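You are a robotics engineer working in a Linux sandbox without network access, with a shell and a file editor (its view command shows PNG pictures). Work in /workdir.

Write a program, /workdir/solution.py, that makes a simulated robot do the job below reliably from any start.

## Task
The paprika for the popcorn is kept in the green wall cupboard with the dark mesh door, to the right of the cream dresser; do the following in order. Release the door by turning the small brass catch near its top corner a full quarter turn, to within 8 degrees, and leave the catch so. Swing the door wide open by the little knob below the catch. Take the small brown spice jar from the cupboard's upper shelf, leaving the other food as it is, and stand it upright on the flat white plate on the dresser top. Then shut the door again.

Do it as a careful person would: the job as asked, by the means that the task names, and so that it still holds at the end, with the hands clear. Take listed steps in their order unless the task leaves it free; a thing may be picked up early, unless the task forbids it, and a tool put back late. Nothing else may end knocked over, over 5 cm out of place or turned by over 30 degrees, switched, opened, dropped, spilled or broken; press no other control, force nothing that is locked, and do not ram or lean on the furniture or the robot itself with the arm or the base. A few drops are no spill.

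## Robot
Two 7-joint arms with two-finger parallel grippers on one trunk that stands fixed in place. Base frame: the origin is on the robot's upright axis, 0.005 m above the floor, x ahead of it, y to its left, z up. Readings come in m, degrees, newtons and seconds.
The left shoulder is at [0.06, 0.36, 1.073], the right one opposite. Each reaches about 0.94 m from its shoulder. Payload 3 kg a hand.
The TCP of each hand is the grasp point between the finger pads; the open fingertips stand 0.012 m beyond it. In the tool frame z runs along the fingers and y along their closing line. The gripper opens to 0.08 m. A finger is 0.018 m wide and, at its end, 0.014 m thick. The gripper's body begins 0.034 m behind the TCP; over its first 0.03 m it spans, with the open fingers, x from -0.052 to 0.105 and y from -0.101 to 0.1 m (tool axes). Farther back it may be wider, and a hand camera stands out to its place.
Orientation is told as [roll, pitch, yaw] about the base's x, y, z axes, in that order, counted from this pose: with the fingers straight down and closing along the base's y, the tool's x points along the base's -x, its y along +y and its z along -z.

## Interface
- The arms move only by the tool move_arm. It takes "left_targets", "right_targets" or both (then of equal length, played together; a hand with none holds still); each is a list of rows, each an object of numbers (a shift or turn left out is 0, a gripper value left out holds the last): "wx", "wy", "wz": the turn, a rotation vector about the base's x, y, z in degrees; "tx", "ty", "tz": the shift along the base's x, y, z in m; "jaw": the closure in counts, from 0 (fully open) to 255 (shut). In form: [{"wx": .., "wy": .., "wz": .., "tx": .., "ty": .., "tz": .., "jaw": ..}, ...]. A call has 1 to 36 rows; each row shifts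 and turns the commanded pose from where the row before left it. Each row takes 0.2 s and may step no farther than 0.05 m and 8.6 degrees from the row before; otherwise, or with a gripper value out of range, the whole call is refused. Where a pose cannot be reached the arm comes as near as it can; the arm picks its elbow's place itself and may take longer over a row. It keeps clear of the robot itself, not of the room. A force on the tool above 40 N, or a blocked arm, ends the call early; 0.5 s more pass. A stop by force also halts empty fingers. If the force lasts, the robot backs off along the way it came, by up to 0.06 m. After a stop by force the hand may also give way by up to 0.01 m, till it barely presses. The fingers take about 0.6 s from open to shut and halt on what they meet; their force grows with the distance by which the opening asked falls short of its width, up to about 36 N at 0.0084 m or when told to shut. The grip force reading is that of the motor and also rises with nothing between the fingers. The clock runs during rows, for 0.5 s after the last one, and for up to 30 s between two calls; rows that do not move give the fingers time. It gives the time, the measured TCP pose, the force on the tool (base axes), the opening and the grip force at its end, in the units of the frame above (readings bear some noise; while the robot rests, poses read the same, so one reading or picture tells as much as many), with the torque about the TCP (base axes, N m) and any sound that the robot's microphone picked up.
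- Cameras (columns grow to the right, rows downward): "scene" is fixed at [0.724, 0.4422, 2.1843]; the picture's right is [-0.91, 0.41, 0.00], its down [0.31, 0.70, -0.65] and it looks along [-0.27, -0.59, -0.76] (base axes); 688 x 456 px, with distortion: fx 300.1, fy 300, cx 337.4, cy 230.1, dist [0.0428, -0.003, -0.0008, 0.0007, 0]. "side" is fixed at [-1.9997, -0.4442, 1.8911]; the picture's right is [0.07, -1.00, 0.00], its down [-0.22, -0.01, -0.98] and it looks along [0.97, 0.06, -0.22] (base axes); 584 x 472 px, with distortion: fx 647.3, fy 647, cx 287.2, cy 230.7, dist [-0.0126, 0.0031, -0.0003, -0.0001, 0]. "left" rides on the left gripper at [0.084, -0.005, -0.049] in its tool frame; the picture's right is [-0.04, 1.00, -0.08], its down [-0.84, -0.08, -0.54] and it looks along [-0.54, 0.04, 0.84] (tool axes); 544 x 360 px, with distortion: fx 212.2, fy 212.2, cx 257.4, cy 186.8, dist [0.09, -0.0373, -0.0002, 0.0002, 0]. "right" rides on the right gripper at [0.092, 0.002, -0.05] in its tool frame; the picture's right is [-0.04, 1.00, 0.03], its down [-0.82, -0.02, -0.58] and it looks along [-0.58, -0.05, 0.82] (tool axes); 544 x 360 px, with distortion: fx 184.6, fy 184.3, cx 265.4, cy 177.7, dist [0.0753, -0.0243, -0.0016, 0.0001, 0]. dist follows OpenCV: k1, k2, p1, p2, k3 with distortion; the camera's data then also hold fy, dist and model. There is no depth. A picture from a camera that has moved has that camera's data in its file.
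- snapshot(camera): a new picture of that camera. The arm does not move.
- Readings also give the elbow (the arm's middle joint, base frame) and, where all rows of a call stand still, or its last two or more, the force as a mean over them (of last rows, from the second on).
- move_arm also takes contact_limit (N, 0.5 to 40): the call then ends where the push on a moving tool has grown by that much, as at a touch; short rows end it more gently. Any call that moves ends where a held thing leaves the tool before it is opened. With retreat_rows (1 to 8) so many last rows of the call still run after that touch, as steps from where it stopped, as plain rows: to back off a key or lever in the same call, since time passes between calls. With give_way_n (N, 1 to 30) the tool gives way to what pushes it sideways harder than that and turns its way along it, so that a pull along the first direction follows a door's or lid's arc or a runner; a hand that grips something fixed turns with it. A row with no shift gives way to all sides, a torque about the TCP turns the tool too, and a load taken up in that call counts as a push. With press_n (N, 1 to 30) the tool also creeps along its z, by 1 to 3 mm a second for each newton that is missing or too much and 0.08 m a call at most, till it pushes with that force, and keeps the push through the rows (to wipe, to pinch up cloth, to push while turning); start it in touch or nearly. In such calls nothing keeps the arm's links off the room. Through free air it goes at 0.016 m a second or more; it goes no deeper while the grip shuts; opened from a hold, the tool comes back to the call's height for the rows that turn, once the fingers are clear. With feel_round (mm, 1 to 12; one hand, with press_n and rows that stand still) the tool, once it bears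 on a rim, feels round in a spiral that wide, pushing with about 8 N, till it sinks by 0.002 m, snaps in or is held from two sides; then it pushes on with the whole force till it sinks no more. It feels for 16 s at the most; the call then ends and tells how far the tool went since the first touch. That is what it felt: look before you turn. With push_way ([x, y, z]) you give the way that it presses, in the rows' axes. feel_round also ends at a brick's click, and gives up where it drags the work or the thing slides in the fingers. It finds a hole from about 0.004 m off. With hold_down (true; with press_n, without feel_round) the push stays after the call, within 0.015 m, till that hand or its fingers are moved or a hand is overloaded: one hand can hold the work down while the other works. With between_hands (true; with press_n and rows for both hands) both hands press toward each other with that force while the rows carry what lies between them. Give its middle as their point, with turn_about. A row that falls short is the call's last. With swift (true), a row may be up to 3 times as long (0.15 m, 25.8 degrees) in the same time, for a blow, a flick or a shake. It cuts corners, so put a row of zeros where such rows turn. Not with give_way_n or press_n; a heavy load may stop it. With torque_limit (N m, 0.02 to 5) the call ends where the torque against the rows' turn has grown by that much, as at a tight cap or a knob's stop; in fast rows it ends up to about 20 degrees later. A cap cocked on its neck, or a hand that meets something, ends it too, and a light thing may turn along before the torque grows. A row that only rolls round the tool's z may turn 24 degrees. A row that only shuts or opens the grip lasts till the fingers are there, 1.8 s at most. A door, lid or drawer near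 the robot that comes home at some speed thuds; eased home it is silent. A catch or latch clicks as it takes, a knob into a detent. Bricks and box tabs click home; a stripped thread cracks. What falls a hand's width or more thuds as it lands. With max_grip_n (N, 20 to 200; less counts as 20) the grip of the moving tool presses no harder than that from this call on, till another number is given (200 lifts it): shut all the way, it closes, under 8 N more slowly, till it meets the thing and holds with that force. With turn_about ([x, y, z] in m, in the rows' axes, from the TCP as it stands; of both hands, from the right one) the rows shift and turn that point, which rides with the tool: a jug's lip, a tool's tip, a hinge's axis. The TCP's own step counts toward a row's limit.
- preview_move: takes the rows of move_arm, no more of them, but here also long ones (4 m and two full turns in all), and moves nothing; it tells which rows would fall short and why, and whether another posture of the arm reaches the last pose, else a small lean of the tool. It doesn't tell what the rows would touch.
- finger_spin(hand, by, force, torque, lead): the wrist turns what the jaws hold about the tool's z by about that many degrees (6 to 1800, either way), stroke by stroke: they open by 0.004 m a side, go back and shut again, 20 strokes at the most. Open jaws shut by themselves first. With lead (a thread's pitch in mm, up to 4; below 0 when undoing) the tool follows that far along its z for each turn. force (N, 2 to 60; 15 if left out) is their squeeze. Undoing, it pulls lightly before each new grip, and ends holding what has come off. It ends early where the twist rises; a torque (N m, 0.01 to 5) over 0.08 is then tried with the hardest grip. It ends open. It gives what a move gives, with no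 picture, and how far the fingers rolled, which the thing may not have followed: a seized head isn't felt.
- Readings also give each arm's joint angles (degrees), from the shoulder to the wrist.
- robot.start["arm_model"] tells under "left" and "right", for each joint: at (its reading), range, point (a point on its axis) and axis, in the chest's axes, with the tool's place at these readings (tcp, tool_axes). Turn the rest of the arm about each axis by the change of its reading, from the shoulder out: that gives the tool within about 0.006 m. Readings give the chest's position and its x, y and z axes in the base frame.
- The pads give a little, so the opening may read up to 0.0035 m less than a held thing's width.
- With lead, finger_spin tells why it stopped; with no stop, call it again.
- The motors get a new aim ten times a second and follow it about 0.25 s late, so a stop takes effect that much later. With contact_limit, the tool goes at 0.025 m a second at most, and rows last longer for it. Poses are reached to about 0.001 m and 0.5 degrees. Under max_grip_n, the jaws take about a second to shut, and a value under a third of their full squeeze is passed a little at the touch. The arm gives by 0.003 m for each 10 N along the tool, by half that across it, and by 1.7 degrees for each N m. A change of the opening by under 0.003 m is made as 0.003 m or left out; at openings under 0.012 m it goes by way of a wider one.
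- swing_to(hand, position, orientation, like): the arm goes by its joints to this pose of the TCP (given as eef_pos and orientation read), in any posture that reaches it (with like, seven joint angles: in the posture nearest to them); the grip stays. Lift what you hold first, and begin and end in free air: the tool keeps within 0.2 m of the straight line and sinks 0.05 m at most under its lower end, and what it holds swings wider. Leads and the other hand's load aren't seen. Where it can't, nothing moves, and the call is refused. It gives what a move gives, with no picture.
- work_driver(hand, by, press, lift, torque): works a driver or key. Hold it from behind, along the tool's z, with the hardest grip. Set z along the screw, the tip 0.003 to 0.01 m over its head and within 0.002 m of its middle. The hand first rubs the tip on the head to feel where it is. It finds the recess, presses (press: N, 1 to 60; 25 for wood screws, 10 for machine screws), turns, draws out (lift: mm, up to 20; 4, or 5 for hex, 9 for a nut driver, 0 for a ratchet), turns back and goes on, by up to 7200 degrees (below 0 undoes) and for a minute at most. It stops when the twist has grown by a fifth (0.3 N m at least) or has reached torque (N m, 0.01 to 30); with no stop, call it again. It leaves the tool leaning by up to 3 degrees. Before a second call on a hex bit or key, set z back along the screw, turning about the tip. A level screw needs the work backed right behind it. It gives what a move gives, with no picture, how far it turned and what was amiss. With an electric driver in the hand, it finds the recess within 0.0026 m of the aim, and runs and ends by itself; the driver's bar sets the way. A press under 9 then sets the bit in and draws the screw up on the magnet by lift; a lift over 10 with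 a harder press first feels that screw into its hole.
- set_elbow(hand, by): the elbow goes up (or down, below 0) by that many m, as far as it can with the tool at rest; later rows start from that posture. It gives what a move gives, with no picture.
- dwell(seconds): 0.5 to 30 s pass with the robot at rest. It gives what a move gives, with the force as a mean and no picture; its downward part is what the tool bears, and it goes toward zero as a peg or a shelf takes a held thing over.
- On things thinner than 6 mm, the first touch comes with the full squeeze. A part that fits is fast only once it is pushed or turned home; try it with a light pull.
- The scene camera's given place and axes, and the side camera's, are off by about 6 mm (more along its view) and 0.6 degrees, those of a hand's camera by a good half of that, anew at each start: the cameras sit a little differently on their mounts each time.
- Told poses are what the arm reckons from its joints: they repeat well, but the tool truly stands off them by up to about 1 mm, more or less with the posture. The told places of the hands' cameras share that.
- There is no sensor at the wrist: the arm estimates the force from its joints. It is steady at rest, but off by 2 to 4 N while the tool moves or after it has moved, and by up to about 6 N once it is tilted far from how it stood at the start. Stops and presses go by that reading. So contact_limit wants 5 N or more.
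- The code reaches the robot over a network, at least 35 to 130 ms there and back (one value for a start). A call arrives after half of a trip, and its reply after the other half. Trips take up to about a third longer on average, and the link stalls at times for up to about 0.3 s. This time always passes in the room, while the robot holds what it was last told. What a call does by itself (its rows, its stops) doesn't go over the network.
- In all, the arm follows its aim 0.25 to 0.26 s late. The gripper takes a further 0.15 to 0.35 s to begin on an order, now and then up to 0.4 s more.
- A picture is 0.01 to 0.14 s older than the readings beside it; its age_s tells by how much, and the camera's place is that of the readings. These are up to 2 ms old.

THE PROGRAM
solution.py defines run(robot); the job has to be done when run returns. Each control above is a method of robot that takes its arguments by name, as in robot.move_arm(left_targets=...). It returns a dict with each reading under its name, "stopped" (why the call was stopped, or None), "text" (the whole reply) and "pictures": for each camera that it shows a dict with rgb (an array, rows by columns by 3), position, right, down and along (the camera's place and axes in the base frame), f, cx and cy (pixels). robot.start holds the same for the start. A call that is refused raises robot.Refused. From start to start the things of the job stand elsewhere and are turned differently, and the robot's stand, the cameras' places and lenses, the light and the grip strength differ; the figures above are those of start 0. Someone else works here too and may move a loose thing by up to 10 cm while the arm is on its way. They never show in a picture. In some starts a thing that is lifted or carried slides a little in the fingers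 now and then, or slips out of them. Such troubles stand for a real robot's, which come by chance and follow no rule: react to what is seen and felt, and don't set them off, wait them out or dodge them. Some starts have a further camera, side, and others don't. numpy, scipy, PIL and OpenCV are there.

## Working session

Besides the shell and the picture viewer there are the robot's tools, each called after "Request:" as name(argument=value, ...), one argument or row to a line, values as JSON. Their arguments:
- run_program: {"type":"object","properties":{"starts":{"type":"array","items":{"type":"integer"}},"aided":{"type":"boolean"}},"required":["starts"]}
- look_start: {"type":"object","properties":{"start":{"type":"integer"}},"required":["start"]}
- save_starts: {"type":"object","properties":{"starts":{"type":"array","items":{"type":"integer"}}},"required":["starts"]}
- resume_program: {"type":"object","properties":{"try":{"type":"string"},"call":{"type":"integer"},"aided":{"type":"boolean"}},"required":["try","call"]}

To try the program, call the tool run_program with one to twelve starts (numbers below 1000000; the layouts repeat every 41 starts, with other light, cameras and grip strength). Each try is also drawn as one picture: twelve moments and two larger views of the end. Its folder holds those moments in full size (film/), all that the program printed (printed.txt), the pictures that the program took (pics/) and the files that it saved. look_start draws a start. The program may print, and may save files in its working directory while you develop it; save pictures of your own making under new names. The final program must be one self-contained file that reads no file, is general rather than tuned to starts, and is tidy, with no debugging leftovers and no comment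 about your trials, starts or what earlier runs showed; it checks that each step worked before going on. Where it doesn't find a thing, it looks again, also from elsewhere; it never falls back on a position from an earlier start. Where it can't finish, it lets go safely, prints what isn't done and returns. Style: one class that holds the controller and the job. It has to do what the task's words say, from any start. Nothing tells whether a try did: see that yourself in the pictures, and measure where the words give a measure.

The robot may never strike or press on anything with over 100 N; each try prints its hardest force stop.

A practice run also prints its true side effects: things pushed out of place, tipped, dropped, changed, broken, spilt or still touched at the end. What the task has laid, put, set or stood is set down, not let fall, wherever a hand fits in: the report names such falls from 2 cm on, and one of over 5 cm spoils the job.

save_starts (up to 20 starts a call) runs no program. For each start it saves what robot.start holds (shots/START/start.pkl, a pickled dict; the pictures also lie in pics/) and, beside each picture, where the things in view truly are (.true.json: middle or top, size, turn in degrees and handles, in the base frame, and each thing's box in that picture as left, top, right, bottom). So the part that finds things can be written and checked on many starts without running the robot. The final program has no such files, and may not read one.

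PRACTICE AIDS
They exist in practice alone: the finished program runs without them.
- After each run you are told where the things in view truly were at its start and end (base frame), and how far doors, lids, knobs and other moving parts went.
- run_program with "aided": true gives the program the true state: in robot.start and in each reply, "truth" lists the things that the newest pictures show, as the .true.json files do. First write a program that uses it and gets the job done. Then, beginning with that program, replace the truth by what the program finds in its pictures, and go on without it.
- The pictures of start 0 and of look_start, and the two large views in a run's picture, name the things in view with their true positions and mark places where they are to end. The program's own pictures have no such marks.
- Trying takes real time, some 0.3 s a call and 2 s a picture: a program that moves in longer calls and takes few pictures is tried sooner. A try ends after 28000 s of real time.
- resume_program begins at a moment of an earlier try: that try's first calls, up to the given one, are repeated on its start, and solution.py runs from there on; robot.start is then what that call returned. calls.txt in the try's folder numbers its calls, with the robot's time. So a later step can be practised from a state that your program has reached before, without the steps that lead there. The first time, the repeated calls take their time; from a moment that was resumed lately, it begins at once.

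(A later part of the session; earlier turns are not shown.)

```bash
cd /workdir && cat src/c_ctrl.py src/d_route.py
```

```text
class PaprikaJob:
    """The controller of the right arm, its perception and the steps of the job."""

    def __init__(self, robot):
        self.robot = robot
        self.rng = np.random.default_rng(0)
        self.low, self.high = np.radians(robot.start["arm_model"]["right"]["range"]).T
        self.reading = robot.start
        self.aim = self.pose()
        chains = [chain_of_balls(*capsule) for _, *capsule in BULK]
        self.balls = np.vstack(chains)
        self.ball_frame = np.repeat([capsule[0] for capsule in BULK], [len(c) for c in chains])
        near, far = np.meshgrid(self.ball_frame, self.ball_frame, indexing="ij")
        may_meet = (near <= 1) & (far >= 5) | (near <= 4) & (far == 7)
        self.ball_pairs = np.where(may_meet, self.balls[:, 3] + self.balls[:, 3:], -np.inf)
        self.hinge = self.axes = None      # the cupboard frame, once found
        self.door = 0.0                    # the door's opening angle
        self.food = None                   # for each cell of the shelf, how far the other food is
        self.jar = None                    # (x, y, radius, height) while the jar stands on the shelf
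        self.held = None                   # (foot, axis) of the held jar, tool frame
        self.load = np.zeros((0, 4))       # balls round the held jar, tool frame
        self.init_camera()

    # ---------------------------------------------------------------- readings and moves

    def pose(self):
        rotation = Rotation.from_euler("xyz", self.reading["right_orientation"], degrees=True)
        return np.array(self.reading["right_eef_pos"]), rotation.as_matrix() @ FINGERS_DOWN

    def joints(self):
        return np.radians(self.reading["right_joint angles"])

    def gap(self):
        return self.reading["right_finger_gap"]

    def force(self):
        return np.array(self.reading["right_wrist_force"])

    def play(self, poses, step=0.03, degrees=6.0, **options):
        """Move the tool straight from pose to pose. Tells whether it got to the last one."""
        rows = []
        for position, rotation in poses:
            shift, twist = position - self.aim[0], np.degrees(turn_between(self.aim[1], rotation))
            count = int(max(np.linalg.norm(shift) / step, np.linalg.norm(twist) / degrees)) + 1
            values = (np.r_[shift, twist] / count).tolist()
            rows += [dict(zip(("tx", "ty", "tz", "wx", "wy", "wz"), values))] * count
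            self.aim = position, rotation
        for first in range(0, len(rows), 36):
            self.reading = self.robot.move_arm(right_targets=rows[first:first + 36], **options)
            if self.reading["stopped"]:
                break
        position, rotation = self.pose()
        arrived = (not self.reading["stopped"] and np.linalg.norm(position - self.aim[0]) < 0.012
                   and np.linalg.norm(turn_between(rotation, self.aim[1])) < 0.1)
        if not arrived:
            self.aim = position, rotation
        return arrived

    def shift(self, by, step=0.02, **options):
        return self.play([(self.aim[0] + by, self.aim[1])], step, **options)

    def set_gap(self, gap, squeeze=200):
        jaw = int(round(255 * (1 - np.clip(gap / 0.08, 0, 1))))
        self.reading = self.robot.move_arm(right_targets=[{"jaw": jaw}, {"tx": 0}, {"tx": 0}], max_grip_n=squeeze)

    def set_elbow_like(self, q):
        """Bring the elbow to the height that it has in this posture, with the tool at rest."""
        by = arm_frames(q)[0][0, 3, 2] - self.reading["right_elbow"][2]
        if abs(by) > 0.0015:
            self.reading = self.robot.set_elbow(hand="right", by=float(by + ELBOW_SLACK * np.sign(by)))
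            self.aim = self.pose()
            return not self.reading["stopped"]
        return True

    # ---------------------------------------------------------------- the arm's model

    def to_base(self, points):
        return self.hinge + np.asarray(points) @ self.axes.T

    def to_cupboard(self, points):
        return (points - self.hinge) @ self.axes

    def solve(self, q, position, rotation, rounds):
        """Least-motion inverse kinematics, as the arm itself follows rows. Gives (q, reached)."""
        q = np.atleast_2d(q)
        for left in range(rounds, -1, -1):
            origins, axes = arm_frames(q)
            error = np.c_[position - origins[:, 7], turn_between(axes[:, 7], rotation)]
            if left:
                slope = jacobian(origins, axes)
                across = slope.transpose(0, 2, 1)
                change = (across @ np.linalg.solve(slope @ across + 1e-4 * np.eye(6), error[..., None]))[..., 0]
                change /= np.maximum(1, np.abs(change).max(1, keepdims=True) / 0.4)
                q = np.clip(q + change, self.low, self.high)
        return q, np.linalg.norm(error, axis=1) < 1e-3

    def postures(self, positions, rotations, seeds):
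        """Many postures for each of some tool poses. Gives them and each one's pose number."""
        positions = np.broadcast_to(positions, (len(rotations), 3))
        which = np.repeat(np.arange(len(positions)), seeds)
        q = self.rng.uniform(self.low, self.high, (len(which), 7))
        q[::seeds] = self.joints()
        q, reached = self.solve(q, positions[which], rotations[which], 25)
        return q[reached], which[reached]

    def bulk(self, q, working=False):
        """Centres (postures, balls, 3) and radii of the balls that fill the arm, its fingers and their load."""
        origins, axes = arm_frames(q)
        finger = FINGER + [0, self.gap() / 2, 0, 0]
        carried = np.zeros((0, 4)) if working else np.vstack([finger, finger * [1, -1, 1, 1], self.load])
        balls = np.vstack([self.balls, carried])
        frame = np.r_[self.ball_frame, np.full(len(carried), 7)]
        return origins[:, frame] + np.einsum("nsij,sj->nsi", axes[:, frame], balls[:, :3]), balls[:, 3]

    def from_case(self, points, radii):
        """How far the arm's balls are from the cupboard and its contents.

        In there the hand is placed more exactly than the links, so its distances count double.
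        """
        nearest = box_distance(points, CASE_BOXES) - radii
        if self.food is not None:
            inside = np.clip(points[..., :2], SHELF_GRID[0, -1], SHELF_GRID[-1, 0])
            aside = ndimage.map_coordinates(self.food, np.abs(inside).transpose(2, 0, 1) / SHELF_CELL, order=1)
            aside += np.linalg.norm(points[..., :2] - inside, axis=-1)
            above = points[..., 2] - SHELF_TOP - FOOD_RADIUS
            nearest = np.minimum(nearest, np.hypot(aside, above) - FOOD_RADIUS - radii)
            nearest[:, np.sum(self.ball_frame < 7):] *= 2
        if self.jar is not None:
            nearest = np.minimum(nearest, 4 * (cylinder_distance(points, self.jar) - radii))
        return nearest

    def distances(self, q, door=None, working=False):
        """How far each part of the arm is from all that it must not touch, for each posture.

        While working, the fingers and the fittings that they take are left out.
        """
        q = np.atleast_2d(q)
        points, radii = self.bulk(q, working)
        nearest = box_distance(points, ROBOT_BOXES) - radii
        if self.hinge is None:
            nearest = np.minimum(nearest, box_distance(points, UNSEEN_BOXES) - radii)
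        else:
            local = self.to_cupboard(points)
            on_door = local @ turn("z", self.door if door is None else door)
            parts = [(local, ROOM_BOXES), (on_door, DOOR_BOX)]
            if not working:
                parts += [(local, CATCH_BOX), (on_door, KNOB_BOX)]
            nearest = np.min([nearest, self.from_case(local, radii), *[box_distance(*part) - radii for part in parts]], 0)
        upper, lower = np.flatnonzero(self.ball_frame <= 4)[::2], np.flatnonzero(self.ball_frame >= 5)
        a, b = points[:, upper], points[:, lower]
        apart = np.sqrt(np.abs((a * a).sum(2)[:, :, None] + (b * b).sum(2)[:, None] - 2 * a @ b.transpose(0, 2, 1)))
        itself = (apart - self.ball_pairs[np.ix_(upper, lower)]).min((1, 2))
        limits = 0.4 * np.minimum(q - self.low, self.high - q)
        stretch = 0.4 * (q[:, 3] - np.radians(35))
        upright = np.ones(len(q)) if self.held is None else 0.2 * tool_poses(q)[1][:, 2] @ self.held[1]
        return np.c_[nearest, itself, limits, stretch, upright]

    def clearance(self, q, **state):
        q = np.atleast_2d(q)
        return np.concatenate([self.distances(q[k:k + 200], **state).min(1) for k in range(0, len(q), 200)] + [[]])

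    def trace(self, q, poses, states, least=0.0):
        """Follow tool poses from many postures at once.

        Gives the least clearance so far at each pose, (poses, postures), and the last postures.
        """
        q, worst, history = q.copy(), np.full(len(q), np.inf), []
        for (position, rotation), state in zip(poses, states):
            live = np.flatnonzero(worst > least)
            if len(live):
                moved, reached = self.solve(q[live], np.broadcast_to(position, (len(q), 3))[live],
                                            np.broadcast_to(rotation, (len(q), 3, 3))[live], 4)
                reached &= np.abs(moved - q[live]).max(1) < 0.35
                worst[live] = np.minimum(worst[live], np.where(reached, self.clearance(moved, **state), -1))
                q[live] = moved
            history.append(worst.copy())
        return np.array(history), q

    def rehearse(self, move, low, high, rounds, enough=0.04):
        """Breed the free choices of a move, and its postures, for the most room all along it.

        move(choices) gives the tool poses and the state at each. Gives the best choices, their
        postures at the first and the last pose, and the least clearance up to each pose.
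        """
        choices = self.rng.uniform(low, high, (800, len(low)))
        q, which = self.postures(*move(choices)[0][0], 4)
        choices, kept = choices[which], None
        if not len(q):
            return choices, q, q, np.zeros((0, 1))
        for generation in range(rounds):
            room, last = self.trace(q, *move(choices), -0.02)
            pool = choices, q, last, room.T
            if kept:
                pool = [np.concatenate(pair) for pair in zip(kept, pool)]
            score = np.clip(pool[3], -0.02, enough + 0.01)
            best = np.argsort(-score[:, -1] - 0.3 * score.mean(1))[:40]
            kept = [part[best] for part in pool]
            if not len(best) or kept[3][:, -1].min() > enough:
                break
            first, second, third = self.rng.integers(len(best), size=(3, 300))
            spread = self.rng.uniform(0.1, 1, (300, 1)) * 0.93 ** generation
            jitter = self.rng.normal(0, 0.1, (300, len(low))) * np.subtract(high, low)
            choices = np.clip(kept[0][first] + spread * (jitter + kept[0][second] - kept[0][third]), low, high)
            q, reached = self.solve(self.rng.normal(kept[1][first], 0.3 * spread), *move(choices)[0][0], 10)
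            choices, q = np.vstack([kept[0][0], choices[reached]]), np.vstack([kept[1][0], q[reached]])
        return kept

    # ---------------------------------------------------------------- ways through free air
    # A way is an array of rows: seven joint angles, then 1 where the step to them is made
    # by set_elbow and 0 where it is made by the least joint motion, as move_arm makes it.

    def steer(self, starts, ends, needed, steps=70):
        """Head from each start for its end until something is too near. Gives ways and arrivals."""
        q, count = starts.copy(), len(starts)
        ways, length = np.zeros((count, steps, 8)), np.zeros(count, int)
        arrived, by_elbow, live = np.zeros(count, bool), np.zeros(count, bool), np.arange(count)
        for step in range(steps):
            idle, lift, mobility = self_motion(q[live])
            rest = ends[live] - q[live]
            along = (idle * rest).sum(1)
            across = np.linalg.norm(rest - along[:, None] * idle, axis=1)
            arrived[live] = (across < 0.01) & (np.abs(along) < 0.05)
            elbow = (by_elbow[live] | (across < 0.04)) & (np.abs(lift) > 0.05)
            elbow &= np.abs(along) > np.where(by_elbow[live], 0.01, 0.05)
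            change = np.zeros_like(rest)
            for halfway in (False, True):
                if halfway:
                    idle = self_motion(q[live] + change / 2)[0]
                part = (idle * rest).sum(1, keepdims=True) * idle
                change = np.where(elbow[:, None], part, rest - part)
                change /= np.maximum(1, np.maximum(sweep(change) / 0.03, np.abs(change).max(1) / 0.1))[:, None]
            moved = q[live] + change
            going = ~arrived[live] & (elbow | (across > 0.01)) & ((mobility > 0.025) | (step < 2))
            going[going] = self.clearance(moved[going]) > needed(moved[going])
            by_elbow[live] = elbow
            live = live[going]
            if not len(live):
                break
            q[live], length[live] = moved[going], step + 1
            ways[live, step] = np.c_[q[live], by_elbow[live]]
        return [way[:n] for way, n in zip(ways, length)], arrived

    @staticmethod
    def effort(way):
        """The cost of a way up to each of its rows."""
        steps = np.diff(way, axis=0)
        return np.r_[0, np.cumsum(sweep(steps[:, :7]) + 0.05 * np.abs(steps[:, 7]))]

    def scatter(self, seeds):
        return np.clip(self.rng.normal(seeds, 0.7), self.low, self.high)

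    def find_way(self, goals, margin, rounds=80):
        """A way from here to one of the goals, by two random trees. Gives (way, goal number) or None."""
        start = self.joints()
        ends = np.vstack([start, goals])
        at_ends = self.clearance(ends) - 0.004

        def needed(q):
            return np.minimum(margin, (at_ends + 0.12 * sweep(q[:, None] - ends)).min(1))

        def extend(tree, targets, steps):
            tips = np.array([way[-1, :7] for way in tree])
            nearest = np.linalg.norm(targets[:, None] - tips, axis=2).argmin(1)
            ways, arrived = self.steer(tips[nearest], targets, needed, steps)
            whole = [np.vstack([tree[k], way]) for k, way in zip(nearest, ways)]
            for way, added in zip(whole, ways):
                tree.extend(way[:len(way) - cut] for cut in range(1, len(added), 6))
            return whole, arrived

        trees = [np.r_[start, 0][None]], [np.r_[goal, 0][None] for goal in goals]
        side, branches = 1, list(trees[1])
        for _ in range(rounds):
            met, arrived = extend(trees[1 - side], np.array([way[-1, :7] for way in branches]), 70)
            if arrived.any():
                break
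            side = 1 - side
            seeds = np.array([trees[side][k][-1, :7] for k in self.rng.integers(len(trees[side]), size=32)])
            branches, _ = extend(trees[side], self.scatter(seeds), 30)
        else:
            return None
        joined = []
        for k in np.flatnonzero(arrived):
            out, back = (met[k], branches[k]) if side else (branches[k], met[k])
            joined.append((np.vstack([out, np.c_[back[-2::-1, :7], back[:0:-1, 7]]]), back[0, :7]))
        way, goal = min(joined, key=lambda pair: self.effort(pair[0])[-1])
        return self.shorten(way, needed), int(sweep(goals - goal).argmin())

    def shorten(self, way, needed):
        for _ in range(6):
            effort = self.effort(way)
            first, last = np.sort(self.rng.integers(len(way), size=(2, 40)), axis=0)
            worth = effort[last] - effort[first] > sweep(way[last, :7] - way[first, :7]) + 0.15
            if not worth.any():
                break
            first, last = first[worth], last[worth]
            cuts, arrived = self.steer(way[first, :7], way[last, :7], needed)
            options = [np.vstack([way[:first[k] + 1], cuts[k], way[last[k] + 1:]]) for k in np.flatnonzero(arrived)]
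            best = min(options, key=lambda option: self.effort(option)[-1], default=way)
            if self.effort(best)[-1] < effort[-1] - 0.08:
                way = best
        return way

    def follow(self, way):
        """Move along a way. Gives up, with the arm at rest, where the real posture would come too near."""
        breaks = np.union1d(np.flatnonzero(np.diff(way[1:, 7])) + 1, np.arange(24, len(way) - 4, 24))
        for piece in np.split(way[1:], breaks.astype(int)):
            if not len(piece):
                continue
            if piece[0, 7]:
                if not self.set_elbow_like(piece[-1, :7]):
                    return False
                continue
            poses = list(zip(*tool_poses(piece[:, :7])))
            planned = min(self.clearance(np.vstack([self.joints(), piece[:, :7]])).min(), 0.04)
            expected = self.trace(self.joints()[None], poses, [{}] * len(poses), -1)[0][-1, 0]
            self.aim = self.pose()
            if expected < min(0.6 * planned, planned - 0.004) or not self.play(poses, 0.045, 8.0):
                return False
        return True

    def travel(self, goals):
        """Take the arm through free air to one of these postures. Gives that one's number."""
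        for margin in (0.05, 0.04, 0.04, 0.03, 0.03, 0.03, 0.02, 0.02):
            found = len(goals) and self.find_way(goals, margin)
            if found and self.follow(found[0]):
                origins, _ = arm_frames([goals[found[1]], self.joints()])
                if np.abs(origins[0] - origins[1]).max() < 0.015 and sweep(goals[found[1]] - self.joints()) < 0.07:
                    return found[1]
        raise RuntimeError("the arm found no free way")

    def best_postures(self, q, clearance, enough, count=40):
        """Numbers of the postures with the most room, those that need the least travel first."""
        room = np.minimum(clearance, enough)
        good = np.flatnonzero((room > 0.004) & (room > 0.8 * room.max(initial=0)))
        return good[np.argsort(sweep(q[good] - self.joints()))[:count]]

    def go_to(self, position, rotation):
        """Take the tool through free air to a pose. Tells whether any posture reaches it."""
        q, _ = self.postures(position[None], rotation[None], 300)
        room = self.clearance(q)
        best = self.best_postures(q, room, 0.05)
        if not len(best):
            return False
        self.aim = start, heading = self.pose()
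        twist = turn_between(heading, rotation)
        parts = np.linspace(0, 1, int(np.linalg.norm(position - start) / 0.02 + np.linalg.norm(twist) / 0.1) + 2)
        line = [(start + t * (position - start), Rotation.from_rotvec(t * twist).as_matrix() @ heading) for t in parts]
        straight = self.trace(self.joints()[None], line, [{}] * len(line))[0][:, 0]
        if straight[-1] < max(0.85 * min(0.045, straight[0], room[best].min()), 0.004):
            self.travel(q[best])
        return self.play([(position, rotation)])
```

```bash
cd /workdir && cat src/e_door.py src/f_jar.py
```

```text
    # ---------------------------------------------------------------- the catch

    def turn_catch(self, angle):
        """Pinch the catch's fin, which stands at this angle, and roll it to the quarter turn.

        Where the catch is far, the hand leans towards the shoulder.
        """
        nearer = unit((self.to_cupboard(SHOULDER) - CATCH) * [1, 0, 1])
        along_fin = turn("y", np.linspace(angle, 92, 10)) @ [-1, 0, 0]
        arc = self.to_base(CATCH + [0, 0.006, 0] + 0.014 * along_fin)

        def move(choices):
            pointing = unit([0, -1, 0] - np.tan(np.radians(lean)) * nearer)
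            rolls = [self.axes @ axes_of(pointing, np.copysign(1, choices) * way) for way in along_fin]
            back = -0.05 * self.axes @ pointing
            poses = [(arc[0] + back, rolls[0]), *zip(arc, rolls), (arc[-1] + back, rolls[-1])]
            return poses, [{"working": True}] * len(poses)

        self.set_gap(0.03)
        for lean in (0, 5, 10, 15, 20, 25):
            choices, q, _, room = self.rehearse(move, [-1], [1], 3, 0.025)
            if room[:, -1].max(initial=0) > 0.03:
                break
        best = self.best_postures(q, room[:, -1], 0.04)
        poses, _ = move(choices[best[self.travel(q[best])]])
        if self.approach(poses[:2]):
            self.set_gap(0)
            if 0.003 < self.gap() < 0.018:
                self.play(poses[2:-1], degrees=4)
            self.set_gap(0.03)
        self.shift(poses[0][0] - arc[0])

    def approach(self, poses):
        """Creep up to a grip. A touch just short of it does no harm, and the hand eases off it."""
        if self.play(poses, 0.01, contact_limit=12):
            return True
        return np.linalg.norm(self.aim[0] - poses[-1][0]) < 0.006 and self.shift(-0.002 * self.aim[1][:, 2])

    # ---------------------------------------------------------------- the door

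    def knob_pose(self, angle, grip, back=0.0):
        """The tool's pose on the knob with the door at this angle, or so far back from it.

        A grip is the roll about the knob's axis, the hand's lean, and the lean of the way back.
        """
        rolled = self.axes @ turn("z", angle) @ turn("y", grip[..., 0])
        rotation = rolled @ turn("z", -grip[..., 1]) @ axes_of([0, -1, 0], [-1, 0, 0])
        away = (rolled @ turn("z", -grip[..., 2]))[..., 1] if angle > 45 else -rotation[..., 2]
        return self.to_base(turn("z", angle) @ KNOB) + back * away, rotation

    def plan_stroke(self, target):
        """Postures just before the knob, their grips, and how far to the target one stroke takes the door."""
        def move(grips):
            return ([self.knob_pose(angle, grips, back) for angle, back in steps],
                    [{"door": angle, "working": back < KNOB_BACK} for angle, back in steps])

        for share, needed in ((1, 0.025), (0.96, 0.02), (0.9, 0.02), (0.6, 0.015), (0.3, 0.0)):
            end = self.door + share * (target - self.door)
            narrow, wide = sorted((self.door, end))
            steps = [(a, 0) for a in np.linspace(wide, narrow, int((wide - narrow) / 4) + 2)]
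            steps = [(wide, KNOB_BACK), (wide, KNOB_BACK / 2), *steps, (narrow, KNOB_BACK / 2), (narrow, KNOB_BACK)]
            grips, first, last, room = self.rehearse(move, [-190, 0, -50], [10, 45, 80], 10, 0.033)
            if room[:, -1].max(initial=0) > needed:
                break
        q = last if target > self.door else first
        best = self.best_postures(q, room[:, -1], 0.04)
        return q[best], grips[best], end

    def stroke_door(self, target):
        """Take the knob and swing the door as far towards the target as one grip allows."""
        self.set_gap(0.055)
        q, grips, end = self.plan_stroke(target)
        grip = grips[self.travel(q)]
        if self.approach([self.knob_pose(self.door, grip, back) for back in (KNOB_BACK, 0)]):
            self.set_gap(0)
            if 0.018 < self.gap() < 0.03:
                angles = np.linspace(self.door, end, int(abs(end - self.door) / 2) + 2)[1:]
                for first in range(0, len(angles), 8):
                    moved = self.play([self.knob_pose(a, grip) for a in angles[first:first + 8]])
                    if self.gap() < 0.015:
                        break
                    x, y, _ = self.to_cupboard(self.pose()[0])
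                    self.door = np.degrees(np.arctan2(y, x) - np.arctan2(KNOB[1], KNOB[0]))
                    if not moved:
                        break
            self.set_gap(0.055)
        self.shift(self.knob_pose(self.door, grip, KNOB_BACK)[0] - self.knob_pose(self.door, grip)[0])

    # ---------------------------------------------------------------- taking the jar

    def plan_grasp(self, askew, offset):
        """The postures with most room that hold the jar, at most so far askew (a sine) and off the middle."""
        radius, height = self.jar[2:]

        def terms(q):
            position, rotation = tool_poses(q)
            position, rotation = self.to_cupboard(position), self.axes.T @ rotation
            ahead = unit(rotation[:, :2, 2])
            to_jar = self.jar[:2] - position[:, :2]
            short, aside = (to_jar * ahead).sum(1), (to_jar * rotation[:, :2, 1]).sum(1)
            steep, roll = -rotation[:, 2, 2], rotation[:, 2, 1]
            level = position[:, 2] - 0.003 * steep - SHELF_TOP
            distances = np.c_[self.distances(q), np.full(len(q), 0.024)]
            cost = crowding(distances) + 0.02 * (steep - 0.4) ** 2 + 0.01 * roll ** 2 + 0.3 * short + 4 * (level - 0.55 * height) ** 2
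            return np.c_[cost, short, 0.005 - short, offset - aside, offset + aside, 0.05 * (askew - roll),
                         0.05 * (askew + roll), level - 0.4 * height, 0.66 * height - level]

        yaw, pitch = self.rng.uniform([-70, -10], [50, 45], (600, 2)).T
        rotations = self.axes @ turn("z", yaw) @ turn("x", pitch) @ axes_of([0, -1, 0], [0, 0, 1])
        middle = self.to_base(np.r_[self.jar[:2], SHELF_TOP + 0.7 * height])
        q, _ = self.postures(middle - 0.01 * rotations[:, :, 2], rotations, 4)
        q = q[np.argsort(-self.clearance(q))]
        grasps = []
        while len(q) and len(grasps) < 10:
            change, cost = least(lambda changes: terms(q[0] + changes), 7, 1.0)
            grasps.append((cost, q[0] + change))
            q = q[np.abs(q - q[0]).max(1) > 0.6]
        grasps.sort(key=lambda grasp: grasp[0] + 0.001 * sweep(grasp[1] - self.joints()))
        return [q for cost, q in grasps if np.isfinite(cost)]

    def way_out(self, q):
        """Postures that draw the hand out of the cupboard, each step into the most room, by rows alone."""
        def from_jar(q):
            points, radii = self.bulk(q)
            return cylinder_distance(self.to_cupboard(points), self.jar) - radii

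        def terms(changes):
            q = way[-1] + changes @ free
            position, rotation = tool_poses(q)
            step = (position - before[0]) @ self.axes
            tilt = ((rotation[:, 2] - upright) ** 2).sum(1)
            distances = np.c_[self.distances(q), np.full(len(q), 0.05)]
            cost = crowding(distances) + 0.25 * (changes ** 2).sum(1) + 4 * (step ** 2).sum(1) + 0.03 * tilt
            rules = [] if self.jar is None else [from_jar(q) - beside]
            return np.column_stack([cost - 0.15 * step[:, 1], step[:, 1] - 0.006, *rules])

        way, upright = [q], tool_poses(q)[1][0, 2]
        beside = None if self.jar is None else np.minimum(from_jar(q), 0.015) - 0.001
        while len(way) < 60:
            before = tool_poses(way[-1])
            if self.to_cupboard(before[0])[0, 1] > 0.05:
                break
            free = np.linalg.svd(jacobian(*arm_frames(way[-1]))[0])[2][:6]
            change, _ = least(terms, 6, 0.08)
            way.append(self.solve(way[-1], *tool_poses(way[-1] + change @ free), 5)[0][0])
        return np.array(way)

    def plan_way_in(self):
        """Postures from before the cupboard to the grasp. The hand is set askew only where it must be."""
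        best, most = None, 0.0
        for askew, offset, enough in ((0.02, 2e-4, 0.012), (0.1, 0.005, 0.009), (0.3, 0.005, 0.007), (0.5, 0.008, 0)):
            for q in self.plan_grasp(askew, offset)[:3]:
                if self.clearance(q)[0] > most + 0.001:
                    way = self.way_out(q)[::-1]
                    if self.clearance(way).min() > most + 0.001:
                        best, most = way, self.clearance(way).min()
                if most > enough:
                    return best
        raise RuntimeError("the arm can't reach the jar without touching the cupboard")

    def thread(self, way):
        """Creep along a narrow way of postures, setting the elbow right where it strays."""
        for first in range(0, len(way) - 1, 4):
            if abs(self_motion(self.joints())[1][0]) > 0.05 and not self.set_elbow_like(way[first]):
                return False
            if not self.play(zip(*tool_poses(way[first:first + 5])), 0.008, 3.0, contact_limit=10):
                return False
        return True

    def hold(self, foot, axis):
        """Note how the jar sits in the hand, by its foot and axis in the tool frame."""
        radius, height = self.jar_size
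        ring = turn("z", np.arange(0, 360, 45))[:, :, 0] * (radius - 0.006)
        rims = np.vstack([ring + [0, 0, 0.007], ring + [0, 0, height - 0.007]])
        core = np.linspace([0, 0, radius, radius], [0, 0, height - radius, radius], 3)
        self.load = np.vstack([np.c_[rims, np.full(len(rims), 0.007)], core])
        self.load[:, :3] = foot + self.load[:, :3] @ axes_of(axis, [0, 1, 0]).T
        self.held = foot, axis

    def let_go(self):
        self.set_gap(0.08)
        self.held, self.load = None, np.zeros((0, 4))

    def holding(self):
        return self.gap() > 1.4 * self.jar_size[0]

    def back_out(self):
        return self.thread(self.way_out(self.joints()))

    def take_jar(self):
        """One go at the jar. Tells whether the hand is out of the cupboard with it."""
        self.survey_shelf()
        planned, way = self.jar[:2].copy(), self.plan_way_in()
        self.travel(way[:1])
        positions, _ = tool_poses(way)
        near = np.flatnonzero(np.linalg.norm(positions - positions[-1], axis=1) > 0.045)[-1]
        for piece in (way[:near + 1], way[near:], way[-1:]):
            if not self.jar_still_at(planned) or not self.thread(piece):
                self.back_out()
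                return False
        self.set_gap(0)
        self.jar_size = self.jar[2:]
        if self.holding():
            position, rotation = self.pose()
            self.hold((self.to_base(np.r_[self.jar[:2], SHELF_TOP]) - position) @ rotation, rotation[2])
            self.jar = None
            self.shift([0, 0, 0.006], contact_limit=12)
            self.see_held_jar()
            if self.back_out() and self.holding():
                return True
        self.let_go()
        self.back_out()
        return False

    # ---------------------------------------------------------------- standing it on the plate

    def stand_jar(self):
        """Carry the jar to the plate and lower it, upright, until the plate bears it."""
        def move(choices):
            rotation = self.axes @ turn("z", choices[..., 0]) @ axes_of(self.held[1], [0, 0, 1]).T
            poses = [(plate + [0, 0, up] - rotation @ self.held[0], rotation) for up in (0.09, 0.05, 0.015)]
            return poses, [{"working": True}] * len(poses)

        plate = self.find_plate()
        choices, q, _, room = self.rehearse(move, [-10], [70], 3)
        best = self.best_postures(q, room[:, -1], 0.04)
        heading = choices[best[self.travel(q[best])]]
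        self.see_held_jar()
        plate = self.find_plate()
        self.play(move(heading)[0][:2], 0.015)
        self.see_held_jar()
        self.play(move(heading)[0][2:], 0.01, contact_limit=6)
        self.shift([0, 0, -0.03], 0.001, contact_limit=5)
        self.see_held_jar()
        self.let_go()
        self.shift(-0.07 * self.aim[1][:, 2] + [0, 0, 0.03], 0.01)
```

```bash
cd /workdir && cat src/x_log.py src/x_dev.py src/x_t5.py mk.sh t1.py pr.sh; cat fake.py
```

```text
import pickle, time
np.set_printoptions(precision=4, suppress=True, linewidth=220)
class Spy:
    def __init__(s, robot):
        s.r = robot; s.start = robot.start; s.Refused = robot.Refused; s.n = 0; s.truth = {t['name']: t for t in robot.start.get('truth', [])}; s.all = robot.start.get('truth')
    def __getattr__(s, name):
        def call(**k):
            d = {a: (len(b) if 'targets' in a else np.round(b).tolist() if a == 'like' else b) for a, b in k.items() if a not in ('hand', 'position', 'orientation')}
            try: a = getattr(s.r, name)(**k)
            except s.Refused as e:
                print('  REFUSED', name, d, e); raise
            s.n += 1
            if a.get('truth'): s.truth.update({t['name']: t for t in a['truth']}); s.all = a['truth']
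            tr = [s.truth.get(n, {}).get('now') for n in ('meat safe catch', 'meat safe door')] if s.truth else ''
            if 'time_s' in a:
                extra = [l for l in a['text'].split('\n') if not l.startswith(('left', 'right', 'chest', 'time_s'))]
                print(f"  {s.n} {name[:5]} {list(d.values())} t{a['time_s']} p{a['right_eef_pos']} q{np.round(a['right_joint angles']).astype(int).tolist()} F{a['right_wrist_force']} T{a['right_wrist_torque']} g{a['right_finger_gap']}".replace(', ', ',').replace('.0,', ','), tr, *extra)
            elif name != 'snapshot': print('  ', s.n, name, a['text'])
            return a
        return call

class Dev(PaprikaJob):
    n=0;tag=''
    def init_camera(s):
        p=s.robot.start['pictures']['right'];P,R=s.pose()
        s.cam_p=R.T@(p['position']-P);s.cam_R=R.T@np.c_[p['right'],p['down'],p['along']]
    def cup(s):
        t=s.robot.truth;s.hinge=np.array(t['meat safe door']['pivot']);v=np.array(t['meat safe catch']['pivot'])-s.hinge
        s.axes=turn('z',np.degrees(np.arctan2(v[1],v[0])-np.arctan2(-0.0205,0.407)));s.door=t['meat safe door']['now']
    def snap(s,cam='right'):
        a=s.robot.snapshot(camera=cam)
        pickle.dump(dict(pic=a['pictures'][cam],s={k:v for k,v in s.reading.items() if k!='pictures'},truth=a.get('truth')),open(f'snap{s.n:02d}{s.tag}.pkl','wb'));s.n+=1
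    def view(s,eye,at,up=(0,0,1)):
        A=axes_of(np.subtract(at,eye),up)@turn('z',90);R=A@s.cam_R.T;R=axes_of(R[:,2],R[:,0])
        ok=s.go_to(eye-R@s.cam_p,R);print('view',ok)
        if ok:s.snap()
    def shelf_truth(s,things):
        cells=np.zeros(SHELF_GRID.shape[:2],bool)
        for t in things:
            c=s.to_cupboard(np.array(t['centre']))
            if t['name']=='spice jar': s.jar=np.r_[c[:2],t['size'][0]/2,t['size'][2]]
            if t['name']=='dry salami':
                d=(s.axes.T@turn('z',t['yaw'])[:,0])[:2];v=SHELF_GRID-c[:2];L=t['size'][0]/2-.02
                cells|=np.linalg.norm(v-np.clip(v@d,-L,L)[...,None]*d,axis=-1)<.003
        s.food=ndimage.distance_transform_edt(~cells)*SHELF_CELL if cells.any() else np.ones(cells.shape)
    def survey_shelf(s):
        W=s.to_base;s.set_gap(.08)
        s.tag='S';s.view(W([.30,.15,.39]),W([.22,-.15,.22]));s.view(W([.16,.14,.39]),W([.16,-.15,.22]));s.shelf_truth(s.robot.all)
    def jar_still_at(s,p):
        s.tag='J';s.snap();c=s.to_cupboard(np.array(s.robot.truth['spice jar']['centre']));print('jar',c);return np.linalg.norm(c[:2]-p)<.004
    def see_held_jar(s):
        s.tag='H';s.snap();t=s.robot.truth['spice jar'];P,R=s.pose();print('held',(np.array(t['centre'])-P)@R,t.get('tilt'),'expect',s.held[0]+s.held[1]*s.jar_size[1]/2,s.gap())
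    def find_plate(s):
        s.tag='P';s.snap('left');t=s.robot.truth['enamel plate'];return np.r_[t['centre'][:2],t['foot_top_z'][0]+.007]
    def approach(s,poses):
        s.play(poses[:1]);s.tag='A';s.snap();return super().approach(poses)
    def plan_way_in(s):
        w=super().plan_way_in();T=s.axes.T@tool_poses(w[-1])[1][0];print('way in',s.clearance(w).min(),'roll',T[2,1],'pitch',T[2,2]);return w
def run(robot):
    j=Dev(Spy(robot));j.cup();t=time.process_time;W=j.to_base
    if j.pose()[0][1]<-.55: j.play([(np.array([.25,-.53,1.31]),j.pose()[1])])
    j.tag='V'
    j.view(np.array([.46,-.34,1.44]),[.46,-.8,1.36])
    j.view(W([.12,.28,.38]),W([.24,0,.18]))
    j.view(W([.31,.27,.26]),W([.30,0,.24]),-j.axes[:,0])
    j.turn_catch(0);j.tag='C';j.snap()
    if j.robot.truth['meat safe catch']['now']<80: return
    for k in range(2):
        if j.door<95: j.stroke_door(DOOR_WIDE);print('door',j.door,'cpu',t());j.tag='O';j.snap()
    try:
        if j.take_jar() or j.take_jar(): j.stand_jar();j.tag='E';j.snap();j.snap('left')
    except RuntimeError as e: print('ERR',e)
    j.food=j.jar=None
    for k in range(2):
        if j.door>1: j.stroke_door(0);print('door',j.door,'cpu',t());j.tag='Z';j.snap()
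    print(' '*2500)
cat src/a_head.py src/c_ctrl.py src/d_route.py src/e_door.py src/f_jar.py src/x_log.py src/x_dev.py src/$1.py > solution.py
import solution as M, fake, numpy as np, time, sys, pickle
from solution import *
i=int(sys.argv[1])
fw=M.PaprikaJob.find_way
def f(s,goals,margin,rounds=80):
    t=time.process_time();r=fw(s,goals,margin,rounds)
    print('find_way',len(goals),margin,'start cl',s.clearance(s.joints()),'goal cl',s.clearance(goals).max(),'->',None if r is None else (len(r[0]),s.effort(r[0])[-1].round(2),int(np.abs(np.diff(r[0][:,7])).sum())),round(time.process_time()-t,1))
    if r is None: print(np.degrees(s.joints()).round(),np.degrees(goals[::5]).round(),self_motion(s.joints())[1:])
    return r
M.PaprikaJob.find_way=f
rh=M.PaprikaJob.rehearse
def g(s,*a,**k):
    t=time.process_time();r=rh(s,*a,**k);len(r[0]) and print('rehearse',r[3][[0,-1],-1],r[0][0].round(2),np.degrees(r[1][0]).round(),np.degrees(r[2][0]).round(),round(time.process_time()-t,1));return r
M.PaprikaJob.rehearse=g
M.Dev.snap=lambda s,c=0:0
import json,glob
F=fake.Fake(M,i);F.start['truth']=sum([json.load(open(f))['things'] for f in glob.glob(f'shots/{i}/pics/*.true.json')],[])
for t in F.start['truth']:
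    if 'catch' in t['name']: t['now']=90
M.run(F);print('Total',F.t)
sed 's/ t[0-9.]* / /; s/stops so far.*N //; s/; the commanded pose.*//; s/ *$//' runs/$1/printed.txt | cut -c1-${2:-200}
"""Kinematic stand-in for the robot, for offline checks of the planner."""
import pickle,json,numpy as np
from scipy.spatial.transform import Rotation as Rot
class Fake:
    class Refused(Exception): pass
    def __init__(s,M,i):
        s.M=M;s.start=pickle.load(open(f'shots/{i}/start.pkl','rb'));s.start['truth']=json.load(open(f'shots/{i}/pics/000_scene.true.json'))['things']
        s.q=np.radians(s.start['right_joint angles']);s.g=.08;s.t=0;s.low,s.high=np.radians(s.start['arm_model']['right']['range']).T;s.width=lambda:.008 if s.g<.04 else .024 if s.g<.057 else .04;s.Q=[s.q]
    def out(s):
        p,R=s.M.tool_poses(s.q);d={k:v for k,v in s.start.items() if k not in('truth',)}
        d.update({'right_eef_pos':p[0].round(4).tolist(),'right_orientation':Rot.from_matrix(R[0]@s.M.FINGERS_DOWN).as_euler('xyz',degrees=True).tolist(),'right_joint angles':np.degrees(s.q).round(1).tolist(),'right_finger_gap':s.g,'time_s':round(s.t,1),'text':'time_s','right_elbow':s.M.arm_frames(s.q)[0][0,3].tolist()});return d
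    def move_arm(s,right_targets,**k):
        p,R=s.M.tool_poses(s.q)
        for r in right_targets:
            d=np.array([r.get(c,0) for c in('tx','ty','tz')]);w=np.array([r.get(c,0) for c in('wx','wy','wz')]);assert np.linalg.norm(d)<=.05 and np.linalg.norm(w)<=8.6
            for _ in range(2):
                p=p+d/2;R=Rot.from_rotvec(w/2,degrees=True).as_matrix()@R;s.q=s.M.PaprikaJob.solve(s,s.q,p,R,4)[0][0];s.Q.append(s.q)
            if 'jaw' in r: s.g=round(.08*(1-r['jaw']/255),4) if r['jaw']<255 else s.width()
            s.t+=.2
        s.t+=.6;return s.out()
    def swing_to(s,like,**k):
        s.Q+=list(np.linspace(s.q,np.radians(like),12));s.q=np.radians(like);s.t+=2;return s.out()
    def snapshot(s,camera): return dict(pictures={camera:s.start['pictures'][camera]})
    def dwell(s,**k): return s.out()
    def set_elbow(s,hand,by):
        M=s.M;p,R=M.tool_poses(s.q);z=M.arm_frames(s.q)[0][0,3,2]+by
        for k in range(300):
            d=z-M.arm_frames(s.q)[0][0,3,2];n,l,_=M.self_motion(s.q)
            if abs(d)<.005 or abs(l[0])<.004: break
            s.q=M.PaprikaJob.solve(s,s.q+.015*n[0]*np.sign(l[0]*d),p,R,2)[0][0];s.Q.append(s.q)
        s.t+=1.5;return s.out()
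```

```bash
cd /workdir && cat st5.py; cat dev.py; cat kin.py | head -40; cat mont.py
```

```text
import solution as M, fake, numpy as np,json,glob,time,sys
from solution import *
def uni(s,seeds):
    q=s.rng.uniform(s.low,s.high,(150,7));q=q[s.clearance(q)>.02][:20];return np.vstack([q,np.clip(s.rng.normal(seeds[len(q):],.7),s.low,s.high)])
def hub(s,seeds):
    q=np.clip(s.rng.normal(np.tile(seeds,(5,1)),[1.5,.7,1.5,.7,.5,.5,.5]),s.low,s.high);q[::2,1]*=s.rng.uniform(-.3,.2,80);return np.vstack([q[s.clearance(q)>.015],seeds])[:32]
for i in map(int,sys.argv[1:]):
    j=M.Dev(M.Spy(fake.Fake(M,i)));j.cup();j.door=104.5
    j.shelf_truth(sum([json.load(open(f))['things'] for f in glob.glob(f'shots/{i}/pics/*.true.json')],[]))
    g=j.plan_way_in()[:1];j.reading=dict(j.reading);j.reading['right_joint angles']=[-109,-44,33,122,-69,8,-92]
    q,_=j.postures(j.to_base([[.2,.08,.33]]),(j.axes@axes_of([0,-1,0],[0,0,1]))[None],300);q=q[q[:,1]<0];j.reading['right_joint angles']=np.degrees(q[j.clearance(q).argmax()])
    print(i,j.reading['right_joint angles'].round(),np.degrees(g).round())
    for f in(uni,hub):
        M.Dev.scatter=f
        for k in range(2):
            t=time.time();r=j.find_way(g,.012,150);print('  ',f.__name__,round(time.time()-t,1),r and (j.effort(r[0])[-1].round(1),np.degrees(r[0][np.abs(r[0][:,1]).argmin(),:7]).round()))
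import numpy as np, cv2, pickle, json, glob
from scipy.spatial.transform import Rotation as Rot
from kin import project
from mont import mont
np.set_printoptions(precision=4,suppress=True,linewidth=200)
def cup_from(things):
    t={x['name']:x for x in things};h=np.array(t['meat safe door']['pivot']);v=np.array(t['meat safe catch']['pivot'])-h
    yaw=np.arctan2(v[1],v[0])-np.arctan2(-0.0205,0.407);return h,Rot.from_euler('z',yaw).as_matrix()
def cup(i): return cup_from(json.load(open(f'shots/{i}/pics/000_scene.true.json'))['things'])
def load(f):
    p=json.load(open(f[:-4]+'.json'));p['rgb']=cv2.imread(f)[:,:,::-1].copy()
    for k in('position','right','down','along','dist'):p[k]=np.array(p[k],float)
    return p
def local(p,h,C):
    p=dict(p);p['position']=C.T@(p['position']-h)
    for k in('right','down','along'):p[k]=C.T@p[k]
    return p
def rect(p,axis,val,a,b,res,tick,gam=.7):
    A=np.arange(a[0],a[1],res);B=np.arange(b[1],b[0],-res);AA,BB=np.meshgrid(A,B)
    P=np.insert(np.c_[AA.ravel(),BB.ravel()],axis,val,axis=1);uv,z=project(p,P)
    d=P-p['position'];uv[z/np.linalg.norm(d,axis=1)<.42]=-1
    uv=uv.reshape(*AA.shape,2).astype(np.float32)
    im=cv2.remap(np.ascontiguousarray(p['rgb'][:,:,::-1]),uv[...,0],uv[...,1],cv2.INTER_CUBIC);im=(255*(im/255.)**gam).astype(np.uint8);o=im.copy()
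    for t in np.arange(np.ceil(a[0]/tick),a[1]/tick)*tick:
        u=int(round((t-a[0])/res));cv2.line(o,(u,0),(u,9999),(255,255,0),1)
    for t in np.arange(np.ceil(b[0]/tick),b[1]/tick)*tick:
        v=int(round((b[1]-t)/res));cv2.line(o,(0,v),(9999,v),(255,255,0),1)
    im=cv2.addWeighted(im,.8,o,.2,0)
    for t in np.arange(np.ceil(a[0]/tick),a[1]/tick)*tick: cv2.putText(im,f'{t*100:.0f}',(int((t-a[0])/res)+1,10),0,.35,(0,255,255))
    for t in np.arange(np.ceil(b[0]/tick),b[1]/tick)*tick: cv2.putText(im,f'{t*100:.0f}',(1,int((b[1]-t)/res)-1),0,.35,(0,255,255))
    return im
def ray(p,uv):
    K=np.array([[p['f'],0,p['cx']],[0,p['fy'],p['cy']],[0,0,1.]])
    x=cv2.undistortPointsIter(np.array(uv,float).reshape(-1,1,2),K,np.array(p['dist'],float),None,None,(3,50,1e-9)).reshape(-1,2)
    d=x[:,:1]*p['right']+x[:,1:]*p['down']+p['along'];return d/np.linalg.norm(d,axis=1,keepdims=True)
def tri(obs):
    A=np.zeros((3,3));b=np.zeros(3)
    for p,uv in obs:
        d=ray(p,uv)[0];M=np.eye(3)-np.outer(d,d);A+=M;b+=M@p['position']
    return np.linalg.solve(A,b)
def wire(im,p,lo,hi,col=(0,255,0),sc=1,T=None):
    import itertools
    for ax in range(3):
        for c in itertools.product((0,1),repeat=2):
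            P=np.zeros((24,3));o=[k for k in range(3) if k!=ax]
            P[:,ax]=np.linspace(lo[ax],hi[ax],24)
            for k,ci in zip(o,c):P[:,k]=(lo,hi)[ci][k]
            if T is not None:P=T(P)
            uv,z=project(p,P);ok=z/np.linalg.norm(P-p['position'],axis=1)>.45
            for k in range(23):
                if ok[k] and ok[k+1]: cv2.line(im,tuple(int(v*16) for v in (uv[k]+.5)*sc-.5),tuple(int(v*16) for v in (uv[k+1]+.5)*sc-.5),col,1,cv2.LINE_AA,4)
def big(p,sc=2,gam=.7): return cv2.resize((255*(p['rgb'][:,:,::-1]/255.)**gam).astype(np.uint8),None,fx=sc,fy=sc,interpolation=cv2.INTER_CUBIC)
import numpy as np, cv2
from scipy.spatial.transform import Rotation as Rot
DH=[(0,0,0),(0,0,-90),(0,.316,90),(.0825,0,90),(-.0825,.384,-90),(0,0,90),(.088,0,90)]
def std(q):
    q=np.array(q,float); return np.radians([q[0],q[1],q[2],-q[3],q[4],180-q[5],q[6]+45])
def frames(q,sh=(0.06,-0.3602,1.0729)):
    T=np.eye(4);T[:3,3]=sh;out=[]
    for (a,d,al),t in zip(DH,std(q)):
        al=np.radians(al);ca,sa,c,s=np.cos(al),np.sin(al),np.cos(t),np.sin(t)
        T=T@np.array([[c,-s,0,a],[s*ca,c*ca,-sa,-d*sa],[s*sa,c*sa,ca,d*ca],[0,0,0,1]]);out.append(T)
    E=np.eye(4);E[:3,:3]=Rot.from_euler('z',135,degrees=True).as_matrix();E[2,3]=.207
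    out.append(T@E);return out
def project(pic,P):
    P=np.atleast_2d(P)-np.array(pic['position']);z=P@np.array(pic['along']);x=P@np.array(pic['right'])/z;y=P@np.array(pic['down'])/z
    k1,k2,p1,p2,k3=pic['dist'];r=x*x+y*y;g=1+k1*r+k2*r*r+k3*r**3
    return np.c_[pic['f']*(x*g+2*p1*x*y+p2*(r+2*x*x))+pic['cx'],pic['fy']*(y*g+p1*(r+2*y*y)+2*p2*x*y)+pic['cy']],z
SPH={0:[(0,-.08,0,.056),(0,-.03,0,.06),(0,0,-.12,.06),(0,0,-.17,.06)],
1:[(0,0,.03,.058),(0,0,.08,.056),(0,-.06,.04,.058),(0,-.12,0,.058),(0,-.17,0,.058)],
2:[(0,0,-.06,.055),(0,0,-.1,.058),(.04,.03,-.03,.055),(.08,.06,0,.054),(.08,.02,0,.054)],
3:[(0,0,.02,.054),(0,0,.06,.054),(-.04,.03,.03,.055),(-.08,.095,0,.058),(-.08,.06,0,.055)],
4:[(0,.04,0,.05),(0,.082,0,.05),(0,0,-.22,.056),(0,.045,-.18,.045),(0,.08,-.14,.032),(0,.085,-.11,.032),(0,.09,-.08,.032),(0,.095,-.05,.034)],
5:[(0,0,.005,.052),(.04,0,.005,.05),(.088,.035,0,.048),(.088,0,0,.048),(.088,-.025,0,.047)],
6:[(0,0,.07,.046),(.03,.03,.08,.032),(.045,.045,.083,.028)]}
import sys,cv2,numpy as np,glob,pickle
def mont(ims,cols,out,w=None,labels=None):
    w=w or ims[0].shape[1];h=int(w*ims[0].shape[0]/ims[0].shape[1])
    ims=[cv2.resize(np.ascontiguousarray(i),(w,h),interpolation=cv2.INTER_CUBIC if w>i.shape[1] else cv2.INTER_AREA) for i in ims]
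    if labels:
        for i,l in zip(ims,labels): cv2.putText(i,str(l),(3,14),0,.5,(0,255,255),1)
    while len(ims)%cols: ims.append(ims[0]*0)
    cv2.imwrite(out,np.vstack([np.hstack(ims[k:k+cols]) for k in range(0,len(ims),cols)]))
if __name__=='__main__':
    fs=sys.argv[3:]
    mont([cv2.imread(f) for f in fs],int(sys.argv[1]),'v/a.png',int(sys.argv[2]),[f.split('/')[1][:16]+' '+f.split('/')[-1][:-4] for f in fs])
```

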